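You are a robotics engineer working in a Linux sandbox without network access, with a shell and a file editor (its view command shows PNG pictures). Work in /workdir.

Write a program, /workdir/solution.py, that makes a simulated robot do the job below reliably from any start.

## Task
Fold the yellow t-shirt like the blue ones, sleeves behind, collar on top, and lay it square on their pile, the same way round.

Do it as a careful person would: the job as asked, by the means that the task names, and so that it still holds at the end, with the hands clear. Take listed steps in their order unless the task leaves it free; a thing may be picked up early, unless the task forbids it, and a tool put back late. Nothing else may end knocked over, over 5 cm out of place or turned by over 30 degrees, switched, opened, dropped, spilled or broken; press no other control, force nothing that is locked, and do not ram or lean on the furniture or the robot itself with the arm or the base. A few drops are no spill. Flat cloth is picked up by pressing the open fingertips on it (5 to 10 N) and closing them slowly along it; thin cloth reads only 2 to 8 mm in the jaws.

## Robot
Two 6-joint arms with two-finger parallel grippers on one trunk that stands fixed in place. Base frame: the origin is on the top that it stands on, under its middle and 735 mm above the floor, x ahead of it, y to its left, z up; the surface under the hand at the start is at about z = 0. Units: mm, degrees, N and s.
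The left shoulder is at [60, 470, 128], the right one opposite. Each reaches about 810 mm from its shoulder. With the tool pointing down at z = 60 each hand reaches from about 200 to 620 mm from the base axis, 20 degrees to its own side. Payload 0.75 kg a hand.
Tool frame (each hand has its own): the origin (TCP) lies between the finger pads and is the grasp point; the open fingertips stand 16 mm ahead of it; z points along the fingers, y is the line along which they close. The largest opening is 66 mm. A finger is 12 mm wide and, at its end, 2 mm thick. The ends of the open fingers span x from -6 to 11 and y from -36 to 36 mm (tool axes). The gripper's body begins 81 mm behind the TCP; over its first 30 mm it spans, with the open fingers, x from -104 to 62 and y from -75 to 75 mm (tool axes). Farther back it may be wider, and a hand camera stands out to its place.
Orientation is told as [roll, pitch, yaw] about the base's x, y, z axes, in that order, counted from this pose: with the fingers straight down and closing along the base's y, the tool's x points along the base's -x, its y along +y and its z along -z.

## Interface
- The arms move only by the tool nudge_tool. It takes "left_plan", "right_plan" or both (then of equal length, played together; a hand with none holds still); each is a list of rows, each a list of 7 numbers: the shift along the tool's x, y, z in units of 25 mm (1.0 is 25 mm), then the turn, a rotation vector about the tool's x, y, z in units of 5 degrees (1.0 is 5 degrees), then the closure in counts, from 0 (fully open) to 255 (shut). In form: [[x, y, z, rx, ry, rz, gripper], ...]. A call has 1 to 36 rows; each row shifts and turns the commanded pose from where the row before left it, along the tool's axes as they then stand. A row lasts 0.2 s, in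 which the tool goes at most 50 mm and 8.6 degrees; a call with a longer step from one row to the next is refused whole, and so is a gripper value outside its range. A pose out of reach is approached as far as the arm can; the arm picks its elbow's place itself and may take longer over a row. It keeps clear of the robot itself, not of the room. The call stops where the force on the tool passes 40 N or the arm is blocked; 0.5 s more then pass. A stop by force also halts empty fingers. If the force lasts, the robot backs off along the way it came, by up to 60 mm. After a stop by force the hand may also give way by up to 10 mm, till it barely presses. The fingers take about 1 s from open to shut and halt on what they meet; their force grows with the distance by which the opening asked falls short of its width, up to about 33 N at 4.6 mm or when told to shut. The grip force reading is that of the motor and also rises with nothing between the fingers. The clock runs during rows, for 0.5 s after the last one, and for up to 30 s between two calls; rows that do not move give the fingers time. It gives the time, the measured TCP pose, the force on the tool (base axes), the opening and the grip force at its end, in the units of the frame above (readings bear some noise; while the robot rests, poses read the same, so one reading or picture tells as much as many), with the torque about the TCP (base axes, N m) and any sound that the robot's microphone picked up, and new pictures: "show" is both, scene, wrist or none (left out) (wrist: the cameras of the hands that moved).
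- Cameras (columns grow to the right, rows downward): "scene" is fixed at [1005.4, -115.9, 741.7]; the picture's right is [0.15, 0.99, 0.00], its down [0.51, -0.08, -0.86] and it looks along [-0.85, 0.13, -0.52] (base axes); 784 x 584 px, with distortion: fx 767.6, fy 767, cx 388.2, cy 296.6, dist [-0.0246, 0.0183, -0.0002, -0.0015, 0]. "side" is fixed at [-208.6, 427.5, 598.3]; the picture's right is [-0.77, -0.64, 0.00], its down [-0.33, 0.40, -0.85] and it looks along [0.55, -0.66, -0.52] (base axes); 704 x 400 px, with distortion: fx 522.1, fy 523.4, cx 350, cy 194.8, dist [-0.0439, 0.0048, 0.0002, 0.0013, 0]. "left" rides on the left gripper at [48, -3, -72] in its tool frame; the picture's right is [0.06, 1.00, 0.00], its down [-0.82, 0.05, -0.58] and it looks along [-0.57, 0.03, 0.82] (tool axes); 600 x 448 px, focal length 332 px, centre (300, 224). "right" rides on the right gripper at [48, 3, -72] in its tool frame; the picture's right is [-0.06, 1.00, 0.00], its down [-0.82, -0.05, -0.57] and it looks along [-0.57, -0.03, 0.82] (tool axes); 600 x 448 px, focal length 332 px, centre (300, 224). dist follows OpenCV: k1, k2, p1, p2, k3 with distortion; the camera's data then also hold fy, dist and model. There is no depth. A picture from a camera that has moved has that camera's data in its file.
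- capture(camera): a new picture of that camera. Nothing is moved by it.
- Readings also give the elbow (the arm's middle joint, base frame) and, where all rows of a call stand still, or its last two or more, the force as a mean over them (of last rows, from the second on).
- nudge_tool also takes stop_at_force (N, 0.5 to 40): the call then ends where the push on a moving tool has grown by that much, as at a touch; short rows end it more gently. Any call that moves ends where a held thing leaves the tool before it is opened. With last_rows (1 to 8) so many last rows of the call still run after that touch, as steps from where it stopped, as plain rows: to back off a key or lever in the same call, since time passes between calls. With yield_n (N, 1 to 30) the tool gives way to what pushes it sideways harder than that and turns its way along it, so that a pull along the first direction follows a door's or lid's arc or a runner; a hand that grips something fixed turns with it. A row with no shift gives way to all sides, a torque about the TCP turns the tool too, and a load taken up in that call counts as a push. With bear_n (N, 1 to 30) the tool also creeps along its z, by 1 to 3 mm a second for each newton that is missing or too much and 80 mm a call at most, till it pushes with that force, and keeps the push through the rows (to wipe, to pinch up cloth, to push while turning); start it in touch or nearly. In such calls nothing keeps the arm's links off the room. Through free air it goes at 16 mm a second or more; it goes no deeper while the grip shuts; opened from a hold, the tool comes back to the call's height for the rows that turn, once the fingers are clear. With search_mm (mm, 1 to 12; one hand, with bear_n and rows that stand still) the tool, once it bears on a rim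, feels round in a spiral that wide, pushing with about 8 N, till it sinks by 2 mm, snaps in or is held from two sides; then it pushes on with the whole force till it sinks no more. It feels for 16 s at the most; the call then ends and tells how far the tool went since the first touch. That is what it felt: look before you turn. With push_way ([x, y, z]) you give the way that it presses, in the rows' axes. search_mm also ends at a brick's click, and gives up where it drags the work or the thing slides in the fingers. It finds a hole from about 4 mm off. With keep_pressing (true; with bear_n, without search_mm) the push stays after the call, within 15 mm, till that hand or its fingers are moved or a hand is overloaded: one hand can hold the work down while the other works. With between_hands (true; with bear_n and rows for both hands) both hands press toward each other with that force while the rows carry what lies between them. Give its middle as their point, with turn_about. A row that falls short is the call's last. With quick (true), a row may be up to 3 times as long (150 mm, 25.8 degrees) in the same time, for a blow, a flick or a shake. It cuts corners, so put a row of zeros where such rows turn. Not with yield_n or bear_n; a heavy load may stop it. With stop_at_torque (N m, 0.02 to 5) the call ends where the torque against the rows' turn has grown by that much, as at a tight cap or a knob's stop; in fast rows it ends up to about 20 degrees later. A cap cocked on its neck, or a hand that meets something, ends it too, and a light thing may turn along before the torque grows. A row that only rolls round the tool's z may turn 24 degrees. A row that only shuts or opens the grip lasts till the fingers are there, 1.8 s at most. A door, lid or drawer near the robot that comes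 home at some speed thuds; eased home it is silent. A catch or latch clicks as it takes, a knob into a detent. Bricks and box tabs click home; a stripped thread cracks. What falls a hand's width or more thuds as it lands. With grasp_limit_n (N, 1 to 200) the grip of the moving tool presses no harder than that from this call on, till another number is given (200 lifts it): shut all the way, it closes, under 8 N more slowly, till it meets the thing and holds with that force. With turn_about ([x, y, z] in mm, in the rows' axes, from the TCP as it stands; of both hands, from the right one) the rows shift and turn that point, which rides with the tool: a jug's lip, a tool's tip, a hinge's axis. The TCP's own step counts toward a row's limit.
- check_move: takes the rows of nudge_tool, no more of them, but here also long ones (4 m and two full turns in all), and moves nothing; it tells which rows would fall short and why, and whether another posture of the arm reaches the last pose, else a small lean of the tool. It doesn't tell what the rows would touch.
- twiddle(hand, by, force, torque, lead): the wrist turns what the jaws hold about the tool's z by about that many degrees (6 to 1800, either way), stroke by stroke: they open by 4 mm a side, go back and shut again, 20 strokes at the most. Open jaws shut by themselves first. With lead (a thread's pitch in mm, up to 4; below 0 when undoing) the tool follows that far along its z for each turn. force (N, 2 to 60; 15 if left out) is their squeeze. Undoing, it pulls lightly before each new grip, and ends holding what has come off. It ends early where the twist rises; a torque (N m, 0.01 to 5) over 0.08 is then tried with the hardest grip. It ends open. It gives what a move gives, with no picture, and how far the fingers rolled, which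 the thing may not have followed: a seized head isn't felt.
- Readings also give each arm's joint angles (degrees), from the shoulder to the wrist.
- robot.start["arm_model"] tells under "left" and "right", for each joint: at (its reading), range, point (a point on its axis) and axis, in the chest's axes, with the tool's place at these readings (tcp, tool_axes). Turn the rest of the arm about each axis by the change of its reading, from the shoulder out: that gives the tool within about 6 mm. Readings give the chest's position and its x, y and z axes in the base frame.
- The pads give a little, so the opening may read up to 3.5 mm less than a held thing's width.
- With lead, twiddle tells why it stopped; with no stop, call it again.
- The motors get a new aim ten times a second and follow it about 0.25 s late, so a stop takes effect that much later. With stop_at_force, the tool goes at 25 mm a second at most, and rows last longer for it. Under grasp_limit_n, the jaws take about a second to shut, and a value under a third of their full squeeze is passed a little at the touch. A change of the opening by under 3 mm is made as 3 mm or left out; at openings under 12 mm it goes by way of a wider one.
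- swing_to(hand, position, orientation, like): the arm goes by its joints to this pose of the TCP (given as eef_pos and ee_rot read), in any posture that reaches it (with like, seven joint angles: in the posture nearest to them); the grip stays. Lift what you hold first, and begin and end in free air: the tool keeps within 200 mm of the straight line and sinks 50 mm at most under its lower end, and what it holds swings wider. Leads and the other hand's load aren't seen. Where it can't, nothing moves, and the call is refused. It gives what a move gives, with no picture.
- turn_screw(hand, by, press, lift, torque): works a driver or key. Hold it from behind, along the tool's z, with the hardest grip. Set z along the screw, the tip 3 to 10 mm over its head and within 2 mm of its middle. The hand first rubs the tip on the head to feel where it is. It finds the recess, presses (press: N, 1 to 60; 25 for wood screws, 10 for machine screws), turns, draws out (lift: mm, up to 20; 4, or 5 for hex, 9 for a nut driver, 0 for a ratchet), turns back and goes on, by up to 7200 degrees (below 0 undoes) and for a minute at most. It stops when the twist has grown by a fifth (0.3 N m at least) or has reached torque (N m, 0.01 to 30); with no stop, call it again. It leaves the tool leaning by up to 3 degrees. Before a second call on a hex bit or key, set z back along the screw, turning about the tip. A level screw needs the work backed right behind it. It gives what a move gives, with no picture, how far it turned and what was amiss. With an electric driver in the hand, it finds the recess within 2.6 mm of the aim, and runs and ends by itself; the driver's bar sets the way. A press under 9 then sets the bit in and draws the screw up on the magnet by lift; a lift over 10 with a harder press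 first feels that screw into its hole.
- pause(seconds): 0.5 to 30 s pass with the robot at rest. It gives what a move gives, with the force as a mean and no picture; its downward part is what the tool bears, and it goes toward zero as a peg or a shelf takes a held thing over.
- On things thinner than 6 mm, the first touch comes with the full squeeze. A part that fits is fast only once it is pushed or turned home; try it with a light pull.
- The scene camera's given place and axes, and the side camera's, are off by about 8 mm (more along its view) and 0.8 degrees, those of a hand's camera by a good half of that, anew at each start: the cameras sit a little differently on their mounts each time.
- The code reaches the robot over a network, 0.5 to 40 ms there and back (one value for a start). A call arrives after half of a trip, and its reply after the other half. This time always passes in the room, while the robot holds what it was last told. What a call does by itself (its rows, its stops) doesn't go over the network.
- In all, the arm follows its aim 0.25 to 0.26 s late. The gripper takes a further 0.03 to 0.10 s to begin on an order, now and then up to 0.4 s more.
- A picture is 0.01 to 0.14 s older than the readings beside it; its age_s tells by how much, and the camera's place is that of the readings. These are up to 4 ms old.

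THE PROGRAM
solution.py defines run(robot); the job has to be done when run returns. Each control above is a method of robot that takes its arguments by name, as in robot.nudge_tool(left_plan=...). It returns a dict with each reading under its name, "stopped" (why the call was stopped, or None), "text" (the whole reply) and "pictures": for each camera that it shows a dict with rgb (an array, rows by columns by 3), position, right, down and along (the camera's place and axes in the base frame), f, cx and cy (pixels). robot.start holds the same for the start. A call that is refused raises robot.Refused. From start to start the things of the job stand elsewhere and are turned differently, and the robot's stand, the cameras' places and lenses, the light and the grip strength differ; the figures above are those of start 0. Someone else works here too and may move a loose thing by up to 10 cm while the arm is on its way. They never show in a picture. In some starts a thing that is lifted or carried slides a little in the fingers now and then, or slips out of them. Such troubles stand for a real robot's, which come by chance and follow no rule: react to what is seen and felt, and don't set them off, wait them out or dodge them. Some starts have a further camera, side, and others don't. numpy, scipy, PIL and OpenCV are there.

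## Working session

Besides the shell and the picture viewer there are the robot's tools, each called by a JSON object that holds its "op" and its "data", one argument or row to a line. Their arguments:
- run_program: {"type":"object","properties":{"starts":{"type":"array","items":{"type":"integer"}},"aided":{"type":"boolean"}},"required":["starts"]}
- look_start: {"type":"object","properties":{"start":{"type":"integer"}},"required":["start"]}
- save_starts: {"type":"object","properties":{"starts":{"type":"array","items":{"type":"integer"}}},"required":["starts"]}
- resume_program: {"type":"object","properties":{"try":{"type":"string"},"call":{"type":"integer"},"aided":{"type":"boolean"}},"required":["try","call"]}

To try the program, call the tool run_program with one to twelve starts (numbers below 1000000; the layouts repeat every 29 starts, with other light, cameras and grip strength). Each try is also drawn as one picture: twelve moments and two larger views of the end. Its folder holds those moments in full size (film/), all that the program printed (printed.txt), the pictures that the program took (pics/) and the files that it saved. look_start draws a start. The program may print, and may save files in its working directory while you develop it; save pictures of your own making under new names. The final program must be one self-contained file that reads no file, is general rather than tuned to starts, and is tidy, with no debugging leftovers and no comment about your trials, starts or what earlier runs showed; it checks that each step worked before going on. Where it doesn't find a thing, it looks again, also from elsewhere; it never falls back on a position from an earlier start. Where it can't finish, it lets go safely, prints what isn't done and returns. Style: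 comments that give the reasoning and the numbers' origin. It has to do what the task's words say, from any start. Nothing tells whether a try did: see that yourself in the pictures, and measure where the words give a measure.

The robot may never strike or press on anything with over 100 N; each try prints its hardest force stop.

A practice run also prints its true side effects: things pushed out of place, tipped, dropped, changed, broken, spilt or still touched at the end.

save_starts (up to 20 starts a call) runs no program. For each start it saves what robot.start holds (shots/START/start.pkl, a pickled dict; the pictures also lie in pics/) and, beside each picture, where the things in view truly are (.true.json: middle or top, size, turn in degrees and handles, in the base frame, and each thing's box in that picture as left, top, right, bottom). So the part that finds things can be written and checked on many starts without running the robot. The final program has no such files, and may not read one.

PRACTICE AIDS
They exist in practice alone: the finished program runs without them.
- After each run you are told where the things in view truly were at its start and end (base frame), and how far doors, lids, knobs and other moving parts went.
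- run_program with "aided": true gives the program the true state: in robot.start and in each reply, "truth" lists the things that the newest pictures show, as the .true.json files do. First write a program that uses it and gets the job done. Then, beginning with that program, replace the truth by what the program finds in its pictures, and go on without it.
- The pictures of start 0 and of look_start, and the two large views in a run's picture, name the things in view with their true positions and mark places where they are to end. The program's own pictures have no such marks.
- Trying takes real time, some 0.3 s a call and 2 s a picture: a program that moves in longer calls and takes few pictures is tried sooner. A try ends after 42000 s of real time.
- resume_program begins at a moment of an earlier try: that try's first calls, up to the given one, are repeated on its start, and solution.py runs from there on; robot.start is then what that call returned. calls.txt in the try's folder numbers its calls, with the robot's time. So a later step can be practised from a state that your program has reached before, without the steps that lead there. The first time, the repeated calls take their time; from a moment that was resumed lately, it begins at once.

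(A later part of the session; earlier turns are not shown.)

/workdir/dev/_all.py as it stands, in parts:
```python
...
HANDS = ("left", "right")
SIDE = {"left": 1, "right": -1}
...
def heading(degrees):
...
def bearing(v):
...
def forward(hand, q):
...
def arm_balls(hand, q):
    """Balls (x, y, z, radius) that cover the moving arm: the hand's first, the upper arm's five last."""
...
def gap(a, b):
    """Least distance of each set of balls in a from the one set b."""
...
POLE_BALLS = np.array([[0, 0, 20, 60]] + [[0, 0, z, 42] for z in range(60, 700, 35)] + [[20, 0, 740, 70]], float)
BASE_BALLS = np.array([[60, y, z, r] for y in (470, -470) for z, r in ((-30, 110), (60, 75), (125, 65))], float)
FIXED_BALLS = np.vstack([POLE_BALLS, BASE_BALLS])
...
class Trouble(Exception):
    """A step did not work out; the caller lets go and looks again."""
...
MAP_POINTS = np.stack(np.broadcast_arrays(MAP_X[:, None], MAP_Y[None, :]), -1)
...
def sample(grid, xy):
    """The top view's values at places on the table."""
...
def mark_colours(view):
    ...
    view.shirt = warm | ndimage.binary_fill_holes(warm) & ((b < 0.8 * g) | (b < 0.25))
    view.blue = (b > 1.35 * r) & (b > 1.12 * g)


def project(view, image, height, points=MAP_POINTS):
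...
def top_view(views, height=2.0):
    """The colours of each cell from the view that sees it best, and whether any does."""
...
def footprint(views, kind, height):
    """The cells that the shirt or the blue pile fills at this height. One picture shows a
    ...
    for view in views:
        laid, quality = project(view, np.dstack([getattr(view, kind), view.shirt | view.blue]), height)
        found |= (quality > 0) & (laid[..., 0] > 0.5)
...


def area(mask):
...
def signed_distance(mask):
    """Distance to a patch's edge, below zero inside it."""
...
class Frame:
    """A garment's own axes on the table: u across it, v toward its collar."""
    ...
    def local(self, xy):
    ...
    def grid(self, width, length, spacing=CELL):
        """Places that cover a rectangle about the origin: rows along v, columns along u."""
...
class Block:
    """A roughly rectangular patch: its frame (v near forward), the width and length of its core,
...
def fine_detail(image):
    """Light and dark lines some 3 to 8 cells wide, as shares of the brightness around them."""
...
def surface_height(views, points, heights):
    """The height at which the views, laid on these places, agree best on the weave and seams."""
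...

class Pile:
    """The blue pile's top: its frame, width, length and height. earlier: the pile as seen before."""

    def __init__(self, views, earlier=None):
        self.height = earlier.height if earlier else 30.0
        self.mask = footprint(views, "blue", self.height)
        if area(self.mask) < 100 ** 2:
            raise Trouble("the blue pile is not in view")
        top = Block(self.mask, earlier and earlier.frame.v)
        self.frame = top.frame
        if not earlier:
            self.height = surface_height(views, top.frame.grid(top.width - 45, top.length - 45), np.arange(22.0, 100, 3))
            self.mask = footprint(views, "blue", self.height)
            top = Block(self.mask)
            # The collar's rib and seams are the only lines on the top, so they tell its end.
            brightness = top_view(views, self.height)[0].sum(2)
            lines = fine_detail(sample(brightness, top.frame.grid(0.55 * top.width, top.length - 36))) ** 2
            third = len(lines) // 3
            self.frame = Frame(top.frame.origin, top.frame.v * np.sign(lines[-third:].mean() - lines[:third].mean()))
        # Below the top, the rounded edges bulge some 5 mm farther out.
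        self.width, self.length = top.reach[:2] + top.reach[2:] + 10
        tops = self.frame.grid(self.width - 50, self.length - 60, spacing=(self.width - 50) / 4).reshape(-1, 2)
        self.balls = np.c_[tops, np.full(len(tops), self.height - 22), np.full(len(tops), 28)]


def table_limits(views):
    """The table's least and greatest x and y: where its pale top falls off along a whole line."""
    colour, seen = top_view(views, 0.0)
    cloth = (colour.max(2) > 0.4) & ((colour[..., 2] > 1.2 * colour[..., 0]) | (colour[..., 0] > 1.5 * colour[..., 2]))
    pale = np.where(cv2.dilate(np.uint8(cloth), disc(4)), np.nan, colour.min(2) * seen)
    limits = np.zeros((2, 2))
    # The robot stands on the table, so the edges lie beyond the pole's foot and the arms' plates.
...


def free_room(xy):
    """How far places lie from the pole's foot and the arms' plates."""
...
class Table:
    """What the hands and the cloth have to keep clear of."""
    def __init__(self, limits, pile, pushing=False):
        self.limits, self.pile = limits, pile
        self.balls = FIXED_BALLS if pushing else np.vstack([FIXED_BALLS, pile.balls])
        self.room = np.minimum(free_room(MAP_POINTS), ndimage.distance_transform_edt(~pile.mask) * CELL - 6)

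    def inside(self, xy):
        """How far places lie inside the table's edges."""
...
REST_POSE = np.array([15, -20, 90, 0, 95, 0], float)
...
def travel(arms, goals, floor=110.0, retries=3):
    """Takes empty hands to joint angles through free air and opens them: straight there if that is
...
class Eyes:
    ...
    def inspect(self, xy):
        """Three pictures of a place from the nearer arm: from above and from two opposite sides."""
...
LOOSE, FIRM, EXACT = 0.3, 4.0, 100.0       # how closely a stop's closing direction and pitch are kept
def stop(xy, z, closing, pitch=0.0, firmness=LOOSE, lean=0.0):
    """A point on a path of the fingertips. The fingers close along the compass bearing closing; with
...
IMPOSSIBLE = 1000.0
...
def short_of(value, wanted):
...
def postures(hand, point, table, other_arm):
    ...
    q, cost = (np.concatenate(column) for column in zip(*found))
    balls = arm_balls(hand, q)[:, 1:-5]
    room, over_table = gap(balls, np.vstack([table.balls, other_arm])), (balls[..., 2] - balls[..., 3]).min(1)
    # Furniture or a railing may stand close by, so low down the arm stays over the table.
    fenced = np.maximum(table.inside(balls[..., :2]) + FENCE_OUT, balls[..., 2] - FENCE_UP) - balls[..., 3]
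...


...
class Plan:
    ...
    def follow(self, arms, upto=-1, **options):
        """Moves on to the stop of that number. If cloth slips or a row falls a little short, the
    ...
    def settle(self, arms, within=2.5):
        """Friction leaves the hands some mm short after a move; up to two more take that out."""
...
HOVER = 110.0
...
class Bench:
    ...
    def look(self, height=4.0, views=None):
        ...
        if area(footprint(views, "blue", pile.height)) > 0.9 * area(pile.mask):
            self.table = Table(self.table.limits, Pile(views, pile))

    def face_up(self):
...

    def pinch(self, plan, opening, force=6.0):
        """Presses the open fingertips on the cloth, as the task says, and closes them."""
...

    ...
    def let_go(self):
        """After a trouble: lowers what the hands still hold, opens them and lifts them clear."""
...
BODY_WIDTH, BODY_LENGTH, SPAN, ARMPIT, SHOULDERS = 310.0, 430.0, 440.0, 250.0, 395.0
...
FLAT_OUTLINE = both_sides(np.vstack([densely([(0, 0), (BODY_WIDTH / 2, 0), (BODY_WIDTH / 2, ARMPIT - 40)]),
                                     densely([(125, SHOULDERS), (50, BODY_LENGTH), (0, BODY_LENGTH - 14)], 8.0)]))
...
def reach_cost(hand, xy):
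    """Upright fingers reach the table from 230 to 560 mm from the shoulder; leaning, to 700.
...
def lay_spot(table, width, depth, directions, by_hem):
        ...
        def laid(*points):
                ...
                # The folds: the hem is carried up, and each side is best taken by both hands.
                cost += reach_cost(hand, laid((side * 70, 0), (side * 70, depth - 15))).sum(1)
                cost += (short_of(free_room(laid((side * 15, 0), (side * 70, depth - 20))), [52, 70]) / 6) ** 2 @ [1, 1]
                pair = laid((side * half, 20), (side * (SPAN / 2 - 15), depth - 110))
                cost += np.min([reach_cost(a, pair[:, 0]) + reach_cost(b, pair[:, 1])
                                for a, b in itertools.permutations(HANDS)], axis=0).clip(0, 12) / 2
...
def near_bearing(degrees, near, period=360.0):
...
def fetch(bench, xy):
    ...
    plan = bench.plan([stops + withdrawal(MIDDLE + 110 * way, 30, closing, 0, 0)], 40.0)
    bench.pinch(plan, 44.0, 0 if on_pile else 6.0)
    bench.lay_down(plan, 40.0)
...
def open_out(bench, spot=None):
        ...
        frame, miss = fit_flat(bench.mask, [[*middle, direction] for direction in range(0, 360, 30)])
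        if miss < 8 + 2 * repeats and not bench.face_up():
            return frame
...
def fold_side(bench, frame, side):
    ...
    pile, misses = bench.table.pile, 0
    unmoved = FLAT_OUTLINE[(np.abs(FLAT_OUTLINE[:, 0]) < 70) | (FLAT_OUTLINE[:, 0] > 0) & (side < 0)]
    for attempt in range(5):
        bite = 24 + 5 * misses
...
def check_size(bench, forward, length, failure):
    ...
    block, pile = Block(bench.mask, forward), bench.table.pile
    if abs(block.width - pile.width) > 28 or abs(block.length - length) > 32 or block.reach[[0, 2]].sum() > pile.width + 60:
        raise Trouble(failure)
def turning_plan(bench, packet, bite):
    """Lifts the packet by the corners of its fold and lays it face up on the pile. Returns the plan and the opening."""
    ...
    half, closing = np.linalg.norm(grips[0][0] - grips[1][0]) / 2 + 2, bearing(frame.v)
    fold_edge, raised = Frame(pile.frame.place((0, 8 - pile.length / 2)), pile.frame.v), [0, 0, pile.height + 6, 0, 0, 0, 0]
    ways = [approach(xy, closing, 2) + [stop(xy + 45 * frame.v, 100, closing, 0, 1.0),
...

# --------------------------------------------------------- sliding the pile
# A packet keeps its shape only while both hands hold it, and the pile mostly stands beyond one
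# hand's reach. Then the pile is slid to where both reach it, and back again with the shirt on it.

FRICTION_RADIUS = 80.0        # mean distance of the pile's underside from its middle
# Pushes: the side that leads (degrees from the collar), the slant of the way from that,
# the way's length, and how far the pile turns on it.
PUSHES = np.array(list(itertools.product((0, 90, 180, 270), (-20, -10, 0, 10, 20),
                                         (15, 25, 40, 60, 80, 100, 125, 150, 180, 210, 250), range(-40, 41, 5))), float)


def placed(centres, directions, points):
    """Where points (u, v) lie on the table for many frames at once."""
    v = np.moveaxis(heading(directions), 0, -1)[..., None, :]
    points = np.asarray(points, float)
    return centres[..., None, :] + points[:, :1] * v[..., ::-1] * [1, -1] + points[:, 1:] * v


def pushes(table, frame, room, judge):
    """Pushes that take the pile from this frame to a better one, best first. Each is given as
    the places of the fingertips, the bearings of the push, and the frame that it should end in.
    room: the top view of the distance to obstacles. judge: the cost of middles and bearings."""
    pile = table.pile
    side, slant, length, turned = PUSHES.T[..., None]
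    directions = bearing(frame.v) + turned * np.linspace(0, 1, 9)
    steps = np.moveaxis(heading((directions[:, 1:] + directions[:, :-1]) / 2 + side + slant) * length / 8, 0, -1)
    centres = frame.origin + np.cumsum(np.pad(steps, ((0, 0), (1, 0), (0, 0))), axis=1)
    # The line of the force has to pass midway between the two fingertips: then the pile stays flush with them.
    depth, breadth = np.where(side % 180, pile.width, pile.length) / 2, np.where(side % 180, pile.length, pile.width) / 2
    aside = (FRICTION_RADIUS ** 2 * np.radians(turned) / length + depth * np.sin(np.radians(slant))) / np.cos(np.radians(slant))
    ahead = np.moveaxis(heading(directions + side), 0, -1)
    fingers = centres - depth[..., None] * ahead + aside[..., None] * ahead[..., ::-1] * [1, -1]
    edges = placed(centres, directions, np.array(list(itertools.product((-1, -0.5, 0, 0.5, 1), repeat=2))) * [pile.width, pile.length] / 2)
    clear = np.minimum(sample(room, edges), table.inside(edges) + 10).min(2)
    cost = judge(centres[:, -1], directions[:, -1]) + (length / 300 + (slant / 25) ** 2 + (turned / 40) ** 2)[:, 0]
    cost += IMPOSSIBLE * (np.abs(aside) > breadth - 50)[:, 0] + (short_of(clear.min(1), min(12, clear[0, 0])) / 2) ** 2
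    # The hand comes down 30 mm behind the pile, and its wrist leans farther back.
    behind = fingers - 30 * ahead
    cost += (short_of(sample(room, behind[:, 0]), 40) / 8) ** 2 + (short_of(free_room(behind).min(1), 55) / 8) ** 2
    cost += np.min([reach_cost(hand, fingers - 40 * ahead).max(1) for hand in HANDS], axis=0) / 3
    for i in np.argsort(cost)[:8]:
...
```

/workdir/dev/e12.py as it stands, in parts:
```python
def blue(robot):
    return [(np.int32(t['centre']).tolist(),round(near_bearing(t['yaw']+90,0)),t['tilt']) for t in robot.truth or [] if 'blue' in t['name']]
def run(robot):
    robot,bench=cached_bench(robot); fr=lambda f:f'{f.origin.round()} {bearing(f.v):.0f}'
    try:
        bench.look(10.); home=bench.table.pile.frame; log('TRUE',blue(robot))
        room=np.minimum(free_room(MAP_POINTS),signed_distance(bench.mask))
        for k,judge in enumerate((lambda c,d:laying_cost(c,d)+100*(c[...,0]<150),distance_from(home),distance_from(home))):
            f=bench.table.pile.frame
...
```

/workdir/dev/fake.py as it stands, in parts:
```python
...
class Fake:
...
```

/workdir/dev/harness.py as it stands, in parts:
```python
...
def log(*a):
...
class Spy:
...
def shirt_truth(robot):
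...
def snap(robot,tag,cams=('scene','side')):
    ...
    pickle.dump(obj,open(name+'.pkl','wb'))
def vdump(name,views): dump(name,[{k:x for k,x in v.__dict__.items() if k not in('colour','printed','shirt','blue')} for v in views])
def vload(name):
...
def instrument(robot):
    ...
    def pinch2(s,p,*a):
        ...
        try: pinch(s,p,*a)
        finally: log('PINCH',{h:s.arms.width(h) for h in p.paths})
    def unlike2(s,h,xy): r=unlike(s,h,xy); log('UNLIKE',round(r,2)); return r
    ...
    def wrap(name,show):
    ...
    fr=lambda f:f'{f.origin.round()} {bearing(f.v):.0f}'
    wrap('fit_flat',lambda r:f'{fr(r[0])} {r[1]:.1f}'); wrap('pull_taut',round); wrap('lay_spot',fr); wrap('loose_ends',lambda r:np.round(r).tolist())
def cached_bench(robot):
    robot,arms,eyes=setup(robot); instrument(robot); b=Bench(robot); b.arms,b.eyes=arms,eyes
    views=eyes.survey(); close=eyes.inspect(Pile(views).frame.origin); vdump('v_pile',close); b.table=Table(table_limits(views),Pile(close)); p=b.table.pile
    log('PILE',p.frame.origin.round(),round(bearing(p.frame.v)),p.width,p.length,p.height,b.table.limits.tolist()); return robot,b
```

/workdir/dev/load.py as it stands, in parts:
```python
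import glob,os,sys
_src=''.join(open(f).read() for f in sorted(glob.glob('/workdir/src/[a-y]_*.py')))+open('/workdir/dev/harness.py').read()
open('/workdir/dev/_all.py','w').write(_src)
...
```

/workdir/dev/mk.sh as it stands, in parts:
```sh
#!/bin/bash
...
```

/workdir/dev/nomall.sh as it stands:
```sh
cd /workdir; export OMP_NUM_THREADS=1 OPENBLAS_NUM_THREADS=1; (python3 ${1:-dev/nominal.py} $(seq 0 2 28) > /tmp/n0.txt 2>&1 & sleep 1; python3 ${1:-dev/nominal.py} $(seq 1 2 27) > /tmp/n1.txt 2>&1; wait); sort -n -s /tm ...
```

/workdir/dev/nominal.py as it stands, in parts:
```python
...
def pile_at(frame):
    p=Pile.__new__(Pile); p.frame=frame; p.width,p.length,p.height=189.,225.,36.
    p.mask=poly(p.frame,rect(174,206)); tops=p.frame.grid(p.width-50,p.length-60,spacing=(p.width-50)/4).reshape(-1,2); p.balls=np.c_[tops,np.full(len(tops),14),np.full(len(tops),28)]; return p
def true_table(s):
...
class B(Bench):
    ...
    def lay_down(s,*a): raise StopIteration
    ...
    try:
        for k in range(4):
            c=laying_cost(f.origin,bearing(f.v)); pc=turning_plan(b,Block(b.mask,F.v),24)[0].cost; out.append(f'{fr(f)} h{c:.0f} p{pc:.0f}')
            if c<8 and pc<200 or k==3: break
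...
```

```bash
cd /workdir && ls runs/019_start4/ runs/019_start4/pics | tr '\n' ' ' | cut -c1-1800; echo; grep -v "^  c" runs/019_start4/log.txt | cut -c1-170 | sed -n 1,60p; cat dev/zoom.py
```

```text
runs/019_start4/: calls.txt film film.png log.txt pics printed.txt solution.py v_01_open_out.pkl v_02_open_out.pkl v_03_open_out.pkl v_04_open_out.pkl v_05_fold_side.pkl v_06_fold_side.pkl v_07_fold_side.pkl v_08_fold_side.pkl v_pile.pkl  runs/019_start4/pics: 000_left.json 000_left.png 000_right.json 000_right.png 000_scene.json 000_scene.png 000_side.json 000_side.png 003_left.json 003_left.png 004_right.json 004_right.png 006_left.json 006_left.png 007_right.json 007_right.png 010_left.json 010_left.png 012_left.json 012_left.png 015_left.json 015_left.png 018_left.json 018_left.png 019_right.json 019_right.png 021_left.json 021_left.png 022_right.json 022_right.png 025_left.json 025_left.png 026_right.json 026_right.png 056_left.json 056_left.png 057_right.json 057_right.png 059_left.json 059_left.png 060_right.json 060_right.png 063_left.json 063_left.png 064_right.json 064_right.png 083_left.json 083_left.png 084_right.json 084_right.png 086_left.json 086_left.png 087_right.json 087_right.png 090_left.json 090_left.png 091_right.json 091_right.png 109_left.json 109_left.png 110_right.json 110_right.png 112_left.json 112_left.png 113_right.json 113_right.png 116_left.json 116_left.png 117_right.json 117_right.png 127_left.json 127_left.png 128_right.json 128_right.png 130_left.json 130_left.png 131_right.json 131_right.png 133_left.json 133_left.png 134_right.json 134_right.png 145_left.json 145_left.png 146_right.json 146_right.png 148_left.json 148_left.png 149_right.json 149_right.png 151_left.json 151_left.png 152_right.json 152_right.png 167_left.json 167_left.png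 168_right.json 168_right.png 171_left.json 171_left.png 172_right.json 172_right.png 174_right.json 174_right.png 175_left.json 175_left.png 188_left.json 188_left.png 189_right.json 189_right.png 19

PILE [336. 467.] 144 187.12847509513875 226.40339061579942 34.0 [[-216.0, -582.0], [508.0, 684.0]]
LOOK 1 open_out call 18 area 260 print 43 block 147 175 [ 85.  93.  85. 121.] 0.71 [[[402, -18, 19], [411, 81, 74], [271, 193, 2], [220, 46, 1]], [274, 68, 2], 101.0]
FIT_FLAT [168. 222.] -47 113.1 (0.1s)
LAY_SPOT [150. -15.] 0 (0.3s)
PLAN 51 {'left': array([279., 168.]), 'right': array([395.,  -2.])}
UNLIKE 0.0
UNLIKE 0.0
PINCH {'left': 4.0, 'right': 2.8}
PULL_TAUT 423 (0.2s)
LAY_SPOT [150. -15.] 0 (0.3s)
LOOK 2 open_out call 47 area 890 print 53 block 265 301 [151. 240. 137. 193.] 0.72 [[[373, -138, 12], [402, 158, 11], [131, 216, 7], [124, -191, 2]], [292, 16, 2], 33.0]
FIT_FLAT [309. 176.] -114 33.5 (0.1s)
LAY_SPOT [100.   0.] 0 (0.2s)
PLAN 60 {'left': array([388., 125.]), 'right': array([ 368., -116.])}
UNLIKE 0.0
UNLIKE 0.0
PINCH {'right': 2.5, 'left': 3.4}
PULL_TAUT 285 (0.0s)
LAY_SPOT [100.   0.] 0 (0.2s)
LOOK 3 open_out call 69 area 1284 print 0 block 297 408 [214. 205. 203. 227.] 0.71 [[[86, -135, 14], [416, -202, 8], [429, 220, 5], [93, 168, 3]], [504, 0, 2], 32.0]
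FIT_FLAT [71. 10.] -1 8.1 (0.1s)
LAY_SPOT [100.   0.] 0 (0.2s)
PLAN 64 {'left': array([ 92., 141.]), 'right': array([  82., -113.])}
UNLIKE 0.0
UNLIKE 0.0
PINCH {'left': 2.2, 'right': 2.5}
PULL_TAUT 293 (0.0s)
LAY_SPOT [100.   0.] 0 (0.2s)
LOOK 4 open_out call 91 area 1326 print 0 block 303 414 [210. 211. 190. 222.] 0.77 [[[106, -170, 10], [472, -152, 1], [446, 186, 1], [72, 124, 7]], [514, 20, 1], 29.0]
FIT_FLAT [ 86. -21.] 5 5.2 (0.1s)
LOOSE_ENDS [[-202.0, 309.0], [-137.0, 16.0]] (0.0s)
PLAN 68 {'left': array([375., 208.]), 'right': array([ 90., 117.])}
UNLIKE 0.0
UNLIKE 0.0
PINCH {'right': 0.0, 'left': 2.5}
TROUBLE Trouble('a pinch came up empty') ['fold_side', 'pinch2', 'pinch']
LOOK 5 fold_side call 107 area 1345 print 0 block 307 415 [203. 211. 191. 223.] 0.79 [[[103, -170, 10], [472, -152, 1], [433, 196, 3], [71, 137, 3]], [513, 21, 1], 29.0]
FIT_FLAT [ 85. -15.] 4 3.5 (0.0s)
LOOSE_ENDS [[-193.0, 312.0], [-139.0, 15.0]] (0.0s)
PLAN 65 {'left': array([382., 201.]), 'right': array([ 90., 124.])}
UNLIKE 0.0
UNLIKE 0.0
PINCH {'right': 0.0, 'left': 3.7}
TROUBLE Trouble('a pinch came up empty') ['fold_side', 'pinch2', 'pinch']
LOOK 6 fold_side call 123 area 1328 print 0 block 303 416 [204. 212. 190. 224.] 0.77 [[[92, -156, 10], [458, -161, 1], [435, 198, 3], [76, 125, 2]], [510, 22, 2], 29.0]
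FIT_FLAT [82.  1.] 2 3.9 (0.0s)
LOOSE_ENDS [[-190.0, 306.0], [-113.0, 17.0]] (0.0s)
PLAN 57 {'left': array([382., 200.]), 'right': array([ 95., 114.])}
UNLIKE 0.0
UNLIKE 0.0
PINCH {'right': 4.3, 'left': 3.7}
LOOK 7 fold_side call 143 area 969 print 0 block 222 424 [114. 216. 151. 222.] 0.84 [[[95, -161, 10], [466, -148, 1], [481, 111, 8], [84, 60, 10]], [507, 20, 2], 31.0]
FIT_FLAT [80. -4.] 3 4.6 (0.0s)
LOOSE_ENDS [] (0.0s)
LOOSE_ENDS [[177.0, 306.0], [146.0, 21.0]] (0.0s)
PLAN 128 {'right': array([ 393., -167.]), 'left': array([ 107., -149.])}
UNLIKE 0.0
UNLIKE 0.0
PINCH {'left': 3.4, 'right': 4.0}
LOOK 8 fold_side call 162 area 621 print 0 block 148 421 [ 82. 220.  82. 220.] 0.86 [[[78, -53, 3], [497, -67, 10], [484, 116, 8], [86, 63, 9]], [505, 18, 2], 33.0]
import sys; sys.path.insert(0,'/workdir/dev')
from load import *
# zoom.py W COLS size height files...: 1 mm top views about the shirt, 50 mm ticks
def zoom(f,size,height):
    vs=vload(f); m=footprint(vs,'shirt',height); c=MAP_POINTS[m].mean(0).round(-1)
    g=np.arange(size/2,-size/2,-1.); P=np.stack(np.broadcast_arrays(c[0]+g[:,None],c[1]+g[None,:]),-1)
    col=np.zeros(P.shape[:2]+(3,),np.float32); best=np.zeros(P.shape[:2])
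    for v in vs:
        laid,q=project(v,v.colour,height,P); col[q>best]=laid[q>best]; best=np.maximum(best,q)
    im=np.ascontiguousarray(np.clip(col[...,::-1]*215,0,255).astype(np.uint8))
    for a in range(0,size,50):
        for b in range(0,size,50): cv2.circle(im,(a,b),1,(255,0,0),-1)
    cv2.putText(im,f.split('_start')[1].replace('.pkl','')+' '+str(c),(4,22),0,.7,(0,0,255),2); return im
if __name__=='__main__':
    fs=[f for a in sys.argv[5:] for f in sorted(glob.glob(a))]; w=int(sys.argv[1]); cols=int(sys.argv[2])
    ims=[cv2.resize(zoom(f,int(sys.argv[3]),float(sys.argv[4])),(w,w),interpolation=cv2.INTER_AREA if w<int(sys.argv[3]) else cv2.INTER_CUBIC) for f in fs]
    while len(ims)%cols: ims.append(ims[0]*0)
    cv2.imwrite('/workdir/view/a.jpg',np.vstack([np.hstack(ims[i:i+cols]) for i in range(0,len(ims),cols)]),[1,88])
```

```bash
cd /workdir && python3 dev/show.py 400 4 runs/019_start4/v_04*.pkl:520 runs/019_start4/v_05*.pkl:520 runs/019_start4/v_06*.pkl:520 runs/019_start4/v_07*.pkl:520 runs/019_start4/v_08*.pkl:520 runs/019_start4/pics/110_right.png runs/019_start4/pics/128_right.png runs/019_start4/pics/146_right.png 2>&1 | tail -3
```

```text
(no output)
```

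View /workdir/view/a.jpg

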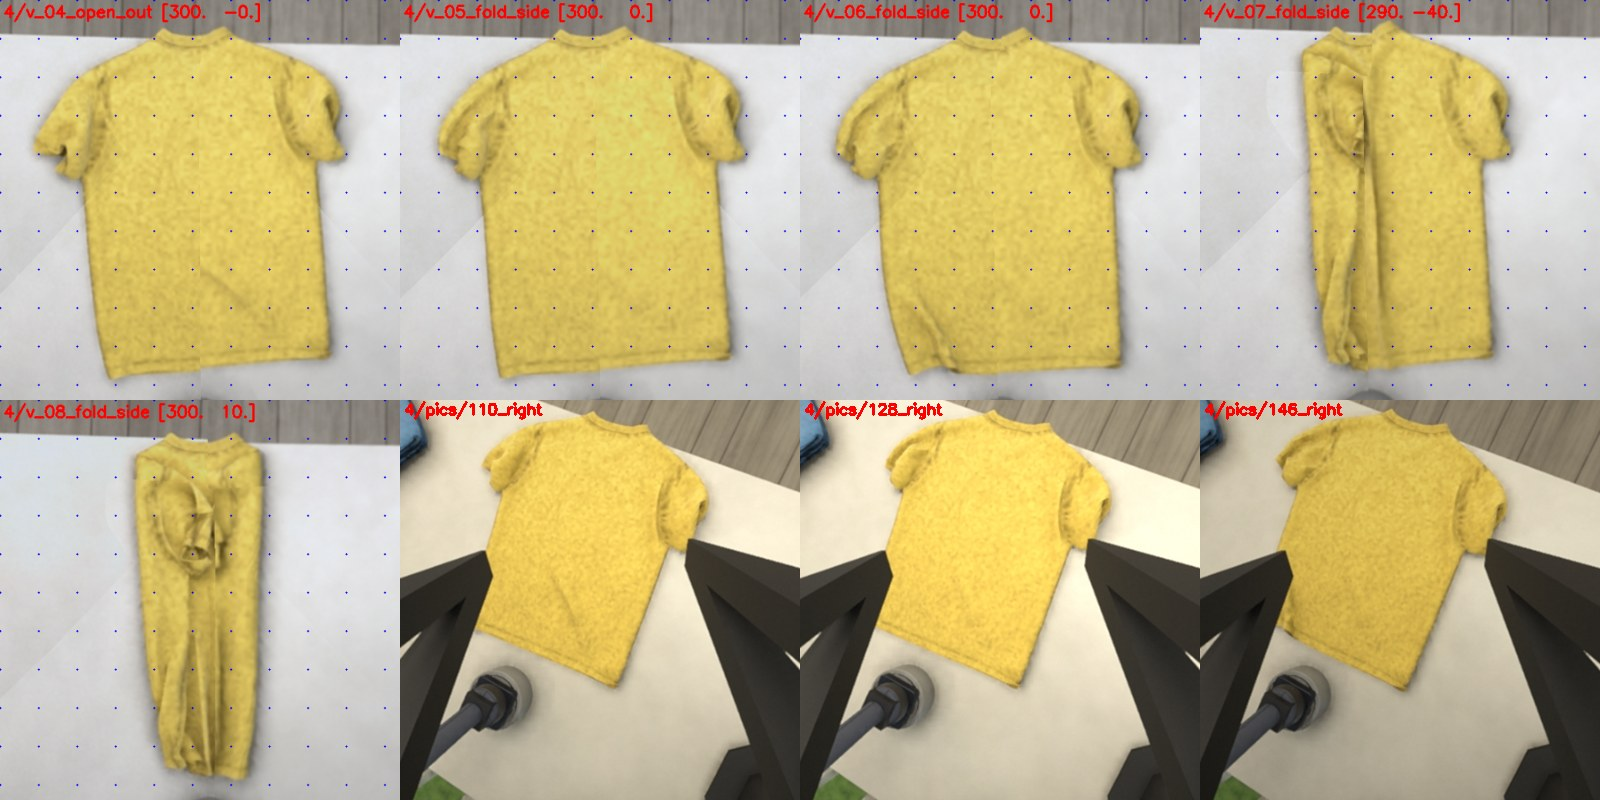

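```bash
cd /workdir && sed -n 96,100p runs/019_start4/calls.txt | cut -c1-700; grep -h "^PINCH" runs/019_start*/log.txt | wc -l;  grep -h "^PINCH" runs/019_start*/log.txt | grep -cE ": 0\.[0-9]"; grep -h "^TROUBLE" runs/019_start*/log.txt | cut -c1-110 | sort | uniq -c
```

```text
96 178.9 s nudge_tool
97 179.7 s nudge_tool
98 180.6 s nudge_tool
99 182.1 s nudge_tool
100 184.1 s nudge_tool
83
5
      1 TROUBLE Trouble('a hand could not follow its path') ['stack', 'drag2', 'drag', 'lay_down', 'follow']
      3 TROUBLE Trouble('a hand could not follow its path') ['until_done', 'act', 'pinch2', 'pinch', 'follow']
      4 TROUBLE Trouble('a pinch came up empty') ['fold_side', 'pinch2', 'pinch']
      1 TROUBLE Trouble('a pinch came up empty') ['until_done', 'act', 'pinch2', 'pinch']
```

```bash
cd /workdir && cp -r src src_v3 && python3 - <<'EOF'
import re
def sub(f,a,b):
    s=open(f).read(); assert s.count(a)==1,(f,a,s.count(a)); open(f,'w').write(s.replace(a,b))
A,B,D,E,F,G=('src/'+n+'.py' for n in('a_arm','b_see','d_grip','e_spread','f_fold','g_pile'))
sub(A,"""BASE_BALLS = np.array([[60, y, z, r] for y in (470, -470) for z, r in ((-30, 110), (60, 75), (125, 65))], float)""",
"""BASE_BALLS = np.array([[x, y, z, r] for y in (470, -470)
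                       for x, z, r in ((60, -30, 158), (60, 110, 85), (-50, 60, 100))], float)""")
sub(D,"""    balls = arm_balls(hand, q)[:, 1:-5]
    room, over_table = gap(balls, np.vstack([table.balls, other_arm])), (balls[..., 2] - balls[..., 3]).min(1)
""","""    fingertips, balls = np.split(arm_balls(hand, q)[:, :-5], [1], axis=1)
    room, over_table = gap(balls, np.vstack([table.balls, other_arm])), (balls[..., 2] - balls[..., 3]).min(1)
    room = np.minimum(room, gap(fingertips, FIXED_BALLS) - 8)
""")
# pile: found anew in place
s=open(B).read()
i,j=s.index('class Pile:'),s.index('def table_limits')
s=s[:i]+'''class Pile:
    """The blue pile's top: its frame, width, length and height."""

    def __init__(self, views):
        self.height = 30.0
        top = self.find(views)
        self.height = surface_height(views, top.frame.grid(top.width - 45, top.length - 45), np.arange(22.0, 100, 3))
        top = self.find(views)
        # The collar's rib and seams are the only lines on the top, so they tell its end.
        brightness = top_view(views, self.height)[0].sum(2)
        lines = fine_detail(sample(brightness, top.frame.grid(0.55 * top.width, top.length - 36))) ** 2
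        third = len(lines) // 3
        self.frame = Frame(top.frame.origin, top.frame.v * np.sign(lines[-third:].mean() - lines[:third].mean()))
        # Below the top, the rounded edges bulge some 5 mm farther out.
        self.width, self.length = top.reach[:2] + top.reach[2:] + 10

    def find(self, views, forward=None, kind="blue"):
        """Finds where it stands now, with its collar about toward forward."""
        mask = footprint(views, kind, self.height)
        if area(mask) < 100 ** 2:
            raise Trouble("the blue pile is not in view")
        top = Block(mask, forward)
        self.mask, self.frame = mask, top.frame
        return top

    def balls(self):
        tops = self.frame.grid(self.width - 50, self.length - 60, spacing=(self.width - 50) / 4).reshape(-1, 2)
        return np.c_[tops, np.full(len(tops), self.height - 22), np.full(len(tops), 28)]


'''+s[j:]
s=s.replace("np.vstack([FIXED_BALLS, pile.balls])","np.vstack([FIXED_BALLS, pile.balls()])")
s=s.replace("""    view.blue = (b > 1.35 * r) & (b > 1.12 * g)
""","""    view.blue = (b > 1.35 * r) & (b > 1.12 * g)
    view.cloth = view.shirt | view.blue
""").replace("np.dstack([getattr(view, kind), view.shirt | view.blue])","np.dstack([getattr(view, kind), view.cloth])")
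open(B,'w').write(s)
sub(D,"""            self.table = Table(self.table.limits, Pile(views, pile))
""","""            self.find_pile(views, pile.frame.v)

    def find_pile(self, views, forward, kind="blue"):
        self.table.pile.find(views, forward, kind)
        self.table = Table(self.table.limits, self.table.pile)
""")
sub(D,"def pinch(self, plan, opening, force=6.0):","def pinch(self, plan, opening, force=7.0):")
sub(E,"bench.pinch(plan, 44.0, 0 if on_pile else 6.0)","bench.pinch(plan, 44.0, 0 if on_pile else 7.0)")
sub(E,"""    return (short_of(distance, 260) / 25) ** 2 + (short_of(-distance, -560) / 45) ** 2 + IMPOSSIBLE * (distance > 700) \\
        + (short_of(np.linalg.norm(nearest, axis=-1), 90) / 8) ** 2""",
"""    return (short_of(distance, 260) / 25) ** 2 + (short_of(560, distance) / 45) ** 2 + (short_of(680, distance) / 5) ** 2 \\
        + (short_of(np.linalg.norm(nearest, axis=-1), 90) / 8) ** 2""")
sub(E,"""                cost += reach_cost(hand, laid((side * 70, 0), (side * 70, depth - 15))).sum(1)
                cost += (short_of(free_room(laid((side * 15, 0), (side * 70, depth - 20))), [52, 70]) / 6) ** 2 @ [1, 1]
                pair = laid((side * half, 20), (side * (SPAN / 2 - 15), depth - 110))
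""","""                # The hem's edge comes to lie some 25 mm beyond the fingertips.
                strip = laid((side * 60, -18), (side * 70, depth - 40))
                cost += (reach_cost(hand, strip) + (short_of(free_room(strip), 65) / 5) ** 2).sum(1)
                cost += (short_of(free_room(laid((0, -25))[:, 0]), 30) / 5) ** 2
                pair = laid((side * half, -5), (side * (SPAN / 2 - 15), depth - 135))
""")
sub(E,"if miss < 8 + 2 * repeats and not bench.face_up():","if miss < 9 + 2 * repeats and not bench.face_up():")
sub(F,"""    unmoved = FLAT_OUTLINE[(np.abs(FLAT_OUTLINE[:, 0]) < 70) | (FLAT_OUTLINE[:, 0] > 0) & (side < 0)]
""","""    unmoved = np.array([point for point in frame.local(bench.outline[::4]) if side * point[0] < 40])
""")
sub(F,"""    if abs(block.width - pile.width) > 28 or abs(block.length - length) > 32 or block.reach[[0, 2]].sum() > pile.width + 60:""",
"""    if not -55 < block.width - pile.width < 20 or abs(block.length - length) > 32 or block.reach[[0, 2]].sum() > pile.width + 50:""")
sub(F,"[0, 0, pile.height + 6, 0, 0, 0, 0]","[0, 0, pile.height + 10, 0, 0, 0, 0]")
open(G,'w').write('''

# --------------------------------------------------------- sliding the pile
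# A packet keeps its shape only while both hands hold it, and the pile may stand beyond one
# hand's reach. Then the pile is slid to where both reach it, and back again with the shirt on it.

FRICTION_RADIUS = 80.0        # mean distance of the pile's underside from its middle
# Pushes: the side that leads (degrees from the collar), the way's length, and how far the pile turns on it.
PUSHES = np.array(list(itertools.product((0, 90, 180, 270), (15, 25, 35, 50, 65, 80, 100, 125, 150, 175, 200, 230, 260),
                                         range(-40, 41, 4))), float)
SQUARE = np.array(list(itertools.product(np.linspace(-0.5, 0.5, 5), repeat=2)))


def placed(centres, directions, points):
    """Where points (u, v) lie on the table for many frames at once."""
    v = np.moveaxis(heading(directions), 0, -1)[..., None, :]
    points = np.asarray(points, float)
    return centres[..., None, :] + points[:, :1] * v[..., ::-1] * [1, -1] + points[:, 1:] * v


def pushes(table, centre, direction, room):
    """All pushes from this place of the pile: their costs, the ways of the fingertips and their bearings,
    and the pile's middles and bearings at the end. room: the top view of the distance to obstacles."""
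    pile = table.pile
    side, length, turned = PUSHES.T[..., None]
    directions = direction + turned * np.linspace(0, 1, 7)
    steps = np.moveaxis(heading((directions[:, 1:] + directions[:, :-1]) / 2 + side) * length / 6, 0, -1)
    centres = centre + np.cumsum(np.pad(steps, ((0, 0), (1, 0), (0, 0))), axis=1)
    # The pile goes square to the pushed face, and turns the faster the farther from its middle it is pushed.
    depth, breadth = np.where(side % 180, pile.width, pile.length) / 2, np.where(side % 180, pile.length, pile.width) / 2
    aside = FRICTION_RADIUS ** 2 * np.radians(turned) / length
    ahead = np.moveaxis(heading(directions + side), 0, -1)
    fingers = centres - depth[..., None] * ahead + aside[..., None] * ahead[..., ::-1] * [1, -1]
    edges = placed(centres, directions, SQUARE * [pile.width, pile.length])
    clear = np.minimum(sample(room, edges), table.inside(edges) + 10).min(2)
    cost = 1 + (length / 300 + (turned / 40) ** 2 + IMPOSSIBLE * (np.abs(aside) > breadth - 48))[:, 0]
    cost += (short_of(clear.min(1), min(15, clear[0, 0])) / 3) ** 2 + (short_of(clear[:, -1], 15) / 8) ** 2
    # The hand comes down 30 mm behind the pile, and its wrist leans farther back.
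    behind = fingers - 30 * ahead
    cost += (short_of(sample(room, behind[:, 0]), 45) / 6) ** 2 + (short_of(free_room(behind).min(1), 65) / 6) ** 2
    cost += np.min([reach_cost(hand, fingers - 60 * ahead).max(1) for hand in HANDS], axis=0) / 3
    return cost, fingers, directions + side, centres[:, -1], directions[:, -1]


def pushing_stops(fingers, ways):
    """The open fingers lean so that only their tips touch, 12 mm up: they push the lowest shirt,
    and the others ride on it. A fingertip's side lies 7 mm from its middle."""
    def behind(i, back, z):
        return stop(fingers[i] - (7 + back) * heading(ways[i]), z, ways[i] - 90, 0, EXACT, 25)

    return [behind(0, 28, HOVER + 20), behind(0, 24, 30), behind(0, 22, 12)] + \\
        [behind(i, 0, 12) for i in range(len(fingers))] + [behind(-1, 25, 16), behind(-1, 35, HOVER + 20)]


def pushing_plan(bench, room, judge):
    """The push that, with the best one after it, brings the pile to the best place, and the frame
    that it should end in. judge: the cost of the pile's middles and bearings."""
    table = Table(bench.table.limits, bench.table.pile, pushing=True)
    cost, fingers, ways, centres, directions = pushes(table, table.pile.frame.origin, bearing(table.pile.frame.v), room)
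    total = cost + judge(centres, directions)
    for i in np.r_[np.argsort(total)[:25], np.flatnonzero(cost < 8)[::9]]:
        next_cost, _, _, *ends = pushes(table, centres[i], directions[i], room)
        total[i] = min(total[i], cost[i] + (next_cost + judge(*ends)).min())
    for i in np.argsort(total)[:10]:
        plan = bench.plan([pushing_stops(fingers[i], ways[i])], 25.0, table)
        if plan.cost < 300:
            return plan, Frame(centres[i], heading(directions[i]))
    raise Trouble("no hand can get behind the pile")


def push(bench, room, judge, kind):
    """Pushes the pile once and finds it again, by its blue or, with the shirt on it, by all its cloth."""
    plan, end = pushing_plan(bench, room, judge)
    arms = bench.arms
    travel(arms, {hand: plan.paths[hand][0] if hand in plan.paths else REST_POSE for hand in HANDS})
    try:
        plan.follow(arms, 2)
        plan.settle(arms)
        plan.follow(arms, -3, step=15.0)
        plan.follow(arms)
    except Trouble:
        bench.let_go()
    bench.find_pile(bench.eyes.inspect(end.origin), end.v + bench.table.pile.frame.v, kind)


def laying_cost(centres, directions):
    """How awkward it is for the two hands to lay the packet on a pile in these frames."""
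    cost = (np.sin(np.radians(directions)) / 0.6) ** 2
    for hand in HANDS:
        held = np.where((np.cos(np.radians(directions)) * SIDE[hand] > 0)[..., None, None],
                        *(placed(centres, directions, [(u, -105), (u, 125)]) for u in (-70, 70)))
        cost = cost + (reach_cost(hand, held) + (short_of(free_room(held), 70) / 8) ** 2
                       + (short_of(held[..., 0], 60) / 10) ** 2).sum(-1)
    return 2 * np.sqrt(cost)


def distance_from(home):
    """The judge of pushes that are to bring the pile back: 1 for each 4 mm, or 1.6 degrees."""
    return lambda centres, directions: np.hypot(np.linalg.norm(centres - home.origin, axis=-1),
                                                2.5 * near_bearing(directions - bearing(home.v), 0)) / 4


def bring_back(bench, home, kind):
    """Slides the pile back to within 22 mm or 9 degrees of where it stood. Tells whether it is there."""
    judge, pile = distance_from(home), bench.table.pile
    for _ in range(7):
        if judge(pile.frame.origin, bearing(pile.frame.v)) < 5.5:
            return True
        room = free_room(MAP_POINTS)
        push(bench, room if kind == "cloth" else np.minimum(room, signed_distance(bench.mask)), judge, kind)
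    return False


def stack(bench, forward):
    """Turns the packet over onto the pile, which is first brought within reach."""
    pile = bench.table.pile
    for attempt in range(6):
        plan, opening = turning_plan(bench, Block(bench.mask, forward), 24)
        if plan.cost < 160 + 60 * attempt:
            break
        push(bench, np.minimum(free_room(MAP_POINTS), signed_distance(bench.mask)), laying_cost, "blue")
    bench.find_pile(bench.eyes.inspect(pile.frame.origin), pile.frame.v)
    plan, opening = turning_plan(bench, Block(bench.mask, forward), 24)
    bench.pinch(plan, opening)
    bench.lay_down(plan)
''')
s=open('dev/nominal.py').read()
s=s.replace("tops=p.frame.grid(p.width-50,p.length-60,spacing=(p.width-50)/4).reshape(-1,2); p.balls=np.c_[tops,np.full(len(tops),14),np.full(len(tops),28)]; return p","return p")
i=s.index("    try:\n        for k in range(4):")
s=s[:i]+'''    import time; t0=time.time()
    def P(room,judge):
        plan,f=pushing_plan(b,room,judge); out.append(f'>{list(plan.paths)[0][0]}{plan.cost:.0f}>'); b.table=Table(T.limits,pile_at(f)); return f
    try:
        for k in range(5):
            c=laying_cost(f.origin,bearing(f.v)); pc=turning_plan(b,Block(b.mask,F.v),24)[0].cost; out.append(f'{fr(f)} h{c:.0f} p{pc:.0f}')
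            if pc<160+60*k: break
            f=P(room,laying_cost)
        out.append('|')
        for k in range(6):
            if distance_from(home)(f.origin,bearing(f.v))<5.5: break
            f=P(free_room(MAP_POINTS),distance_from(home)); out.append(fr(f))
    except Trouble as e: out.append(str(e))
    print(f'{s:2d} lay {fr(S)}',*out,f'{time.time()-t0:.0f}s',flush=True)
'''
open('dev/nominal.py','w').write(s)
s=open('dev/harness.py').read()
s=s.replace("('colour','printed','shirt','blue')","('colour','printed','shirt','blue','cloth')")
open('dev/harness.py','w').write(s)
EOF
time bash dev/nomall.sh
```

```text
 0 lay (500,0,170) (271,-322,35) h52 p7547 >r1> (322,-408,27) h101 p24806 >r3> (256,-158,3) h3 p80 | >r3> (299,-300,31) >r1> (270,-319,35) 12s
 1 lay (110,0,0) (315,444,172) h119 p30772 >l3> (315,215,-172) h22 p86 | >l3> (315,444,172) 8s
 2 lay (110,-135,0) (175,125,180) h14 p66 | 2s
 3 lay (500,90,180) (167,-238,20) h20 p2179 >r3> (130,-168,36) h22 p108 | >r152> (138,-180,28) >r93> (156,-227,16) 7s
 4 lay (110,0,0) (321,482,145) h147 p46744 >l6> (300,421,177) h106 p27029 >l2> (285,247,173) h16 p83 | >l2> (352,466,153) >l39> (330,479,145) 12s
 5 lay (120,-15,0) (310,334,148) h64 p6567 >l2> (216,158,156) h7 p64 | >l4> (310,334,148) 8s
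 6 lay (120,-30,0) (416,303,-177) h72 p15698 no hand can get behind the pile 4s
 7 lay (530,75,170) (162,-197,21) h15 p128 | 1s
 8 lay (140,-90,10) (254,247,146) h24 p89 | 2s
 9 lay (540,30,160) (161,-188,-22) h8 p90 | 2s
10 lay (520,30,170) (249,-233,-12) h25 p79 | 2s
11 lay (110,0,0) (286,370,-157) h90 p18789 >l21> (325,200,-177) h15 p84 | >l5> (310,324,-169) >l1> (299,357,-153) 8s
12 lay (110,0,0) (295,347,159) h65 p5425 >l2> (267,200,179) h7 p65 | >l2> (295,347,159) 7s
13 lay (520,45,170) (152,-234,24) h22 p2204 >r21> (246,-200,16) h7 p84 | >r1> (212,-207,8) >r1> (164,-221,24) 8s
14 lay (530,75,170) (123,-192,-19) h17 p6187 >r46> (246,-207,5) h7 p81 | >r1> (123,-192,-19) 6s
15 lay (110,0,0) (394,415,-151) h135 p53757 >l23> (227,223,-111) h54 p10024 >l3> (175,-1,-95) h4 p125 | >r5> (227,223,-111) >l4> (394,415,-151) 12s
16 lay (530,75,170) (169,-194,-13) h6 p99 | 1s
17 lay (520,30,170) (93,-240,-10) h29 p5232 >r113> (322,-248,6) h26 p84 | >r4> (93,-240,-10) 6s
18 lay (120,-60,0) (202,221,171) h12 p63 | 2s
19 lay (110,0,0) (380,393,-179) h106 p27412 >l1> (383,218,-179) h31 p130 | >l7> (380,393,-179) 7s
20 lay (110,0,0) (303,320,-158) h69 p12866 >l4> (329,198,-178) h14 p84 | >l6> (303,320,-158) 7s
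21 lay (510,15,170) (271,-274,11) h24 p114 | 2s
22 lay (120,-105,0) (253,188,154) h7 p66 | 2s
23 lay (110,0,0) (321,367,-148) h100 p22872 >l4> (266,310,-120) h88 p17845 >l3> (177,67,-100) h7 p131 | >r15> (266,310,-120) >l26> (321,367,-148) 12s
24 lay (530,45,170) (140,-228,-4) h16 p1124 >r2> (265,-237,-4) h21 p85 | >r1> (140,-228,-4) 6s
25 lay (110,-15,0) (278,303,176) h42 p118 | 2s
26 lay (530,45,150) (179,-118,1) h8 p4187 >r8> (214,-115,9) h1 p111 | >r1> (179,-118,1) 7s
27 lay (120,-60,0) (291,242,144) h24 p92 | 2s
28 lay (520,60,170) (85,-229,17) h32 p4255 >r122> (255,-190,9) h6 p76 | >r2> (85,-229,17) 6s
real	1m26.959s
user	2m45.677s
sys	0m1.259s
```

```bash
cd /workdir && python3 - <<'EOF'
s=open('dev/harness.py').read()
s=s.replace("""        finally: log('PINCH',{h:s.arms.width(h) for h in p.paths})""","""        finally: log('PINCH',*[f"{h[0]} w{s.arms.width(h)} tip{tips(s.arms)[h].round()} tilt{np.degrees(np.arcsin(s.arms.pose(h)[1][2,:2])).round()} el{s.arms.joints(h)[2]:.0f}" for h in p.paths])""")
s=s.replace("""wrap('loose_ends',lambda r:np.round(r).tolist())""","""wrap('loose_ends',lambda r:np.round(r).tolist())
    wrap('pushing_plan',lambda r:f'{list(r[0].paths)} cost {r[0].cost:.0f} to {fr(r[1])}'); wrap('turning_plan',lambda r:round(r[0].cost))
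    fp=Bench.find_pile
    def fp2(s,views,*a):
        fp(s,views,*a)
        if len(views)==3: log('FOUND',fr(s.table.pile.frame),'TRUE',blue(robot))
    Bench.find_pile=fp2""")
s+='''def blue(robot):
    return [(np.int32(t['centre']).tolist(),round(near_bearing(t['yaw']+90,0))) for t in robot.truth or [] if 'blue' in t['name']]
def true_result(robot):
    t=shirt_truth(robot); b=[x for x in robot.truth or [] if 'blue' in x['name']]
    if not t or not b: return
    b=max(b,key=lambda x:x['centre'][2]); F=Frame(b['centre'][:2],heading(b['yaw']+90))
    log('TRUTH in pile frame',{k:np.int32(np.c_[F.local(np.reshape(t[k],(-1,3))[:,:2]),np.reshape(t[k],(-1,3))[:,2]]).tolist() for k in('corners','own_corners','neck','centre') if k in t},{k:t[k] for k in t if k in('size','top_z','lies_open','yaw')})
'''
open('dev/harness.py','w').write(s)
open('dev/e14.py','w').write('''def measure(robot,bench,tag):
    P=bench.table.pile; views=bench.eyes.inspect(P.frame.origin); vdump('v_'+tag,views); m=footprint(views,'shirt',P.height+18); b=Block(m,P.frame.v); L=P.frame.local(rim(m))
    log('MEASURE',tag,'call',robot.n,'off',P.frame.local(b.frame.origin).round(),round(near_bearing(bearing(b.frame.v)-bearing(P.frame.v),0)),'core',round(b.width),round(b.length),'box',L.min(0).round(),L.max(0).round(),'fill',round(b.fill,2)); true_result(robot); snap(robot,tag,('scene',))
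def run(robot):
    robot,bench=cached_bench(robot); home=bench.table.pile.frame; log('TRUE',blue(robot))
    try:
        frame=open_out(bench)
        for side in (-1,1): frame=fold_side(bench,frame,side)
        fold_in_half(bench,frame.v)
        stack(bench,frame.v)
        measure(robot,bench,'laid')
        before=bench.table.pile.frame
        log('BACK',bring_back(bench,home,'cloth'))
        if before is not bench.table.pile.frame: measure(robot,bench,'back')
    except Exception: log(traceback.format_exc())
''')
open('/tmp/t.py','w').write('''import sys; sys.path.insert(0,'/workdir/dev')
from fake import *
import types,glob
for S in map(int,sys.argv[1:]):
    d=f'/tmp/000_start{S}'; os.makedirs(d,exist_ok=True); os.chdir(d); open('log.txt','w')
    M=types.ModuleType('M'); exec(open('/workdir/solution.py').read(),M.__dict__)
    r=f'/workdir/runs/019_start{S}/'
    seq=sorted(glob.glob(r+'v_[0-9]*.pkl')); seq=[f for f in seq if any(k in f for k in ('open_out','fold_side','fold_in_half'))]; seq=seq[:1]+seq
    it=iter(seq+seq[-1:]*19)
    M.Eyes.survey=lambda s:M.vload(next(it)); M.Eyes.inspect=lambda s,xy:M.vload(r+'v_pile.pkl'); M.vdump=lambda *a:0; M.Bench.unlike=lambda *a:0
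    M.run(Fake(S)); os.system('grep -v "^  c" log.txt | cut -c1-170 | tail -32')
''')
EOF
bash dev/mk.sh dev/e14.py && timeout 550 python3 /tmp/t.py 1
```

```text
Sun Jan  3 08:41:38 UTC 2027
UNLIKE 0
PINCH l w3.0 tip[83. 88.  3.] tilt[-24.   0.] el131 r w3.0 tip[ 81. -36.   3.] tilt[ 15. -14.] el110
LOOK 6 fold_in_half call 50 area 406 print 0 block 191 211 [100. 109. 100. 115.] 0.91 None
TURNING_PLAN 33511 (4.4s)
PUSHING_PLAN ['left'] cost 2 to [315. 247.] -175 (1.5s)
FOUND [320. 444.] 173 TRUE []
TURNING_PLAN 32185 (4.5s)
PUSHING_PLAN ['left'] cost 13 to [358. 276.] -147 (1.5s)
FOUND [320. 444.] 173 TRUE []
TURNING_PLAN 32185 (4.5s)
PUSHING_PLAN ['left'] cost 13 to [358. 276.] -147 (1.5s)
FOUND [320. 444.] 173 TRUE []
TURNING_PLAN 32185 (4.6s)
PUSHING_PLAN ['left'] cost 13 to [358. 276.] -147 (1.5s)
FOUND [320. 444.] 173 TRUE []
TURNING_PLAN 32185 (4.4s)
PUSHING_PLAN ['left'] cost 13 to [358. 276.] -147 (1.4s)
FOUND [320. 444.] 173 TRUE []
TURNING_PLAN 32185 (4.3s)
PUSHING_PLAN ['left'] cost 13 to [358. 276.] -147 (1.5s)
FOUND [320. 444.] 173 TRUE []
FOUND [320. 444.] 173 TRUE []
TURNING_PLAN 32185 (4.5s)
PLAN 32185 {'left': array([314., 100.]), 'right': array([311., -54.])}
PINCH l w66.0 tip[263. 377. 130.] tilt[-25.   0.] el142 r w66.0 tip[ 341. -395.  325.] tilt[-15.  -0.] el90
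Traceback (most recent call last):
  File "<string>", line 1526, in run
  File "<string>", line 1431, in stack
  File "<string>", line 1489, in pinch2
  File "<string>", line 907, in pinch
M.Trouble: the shirt is out of reach
```

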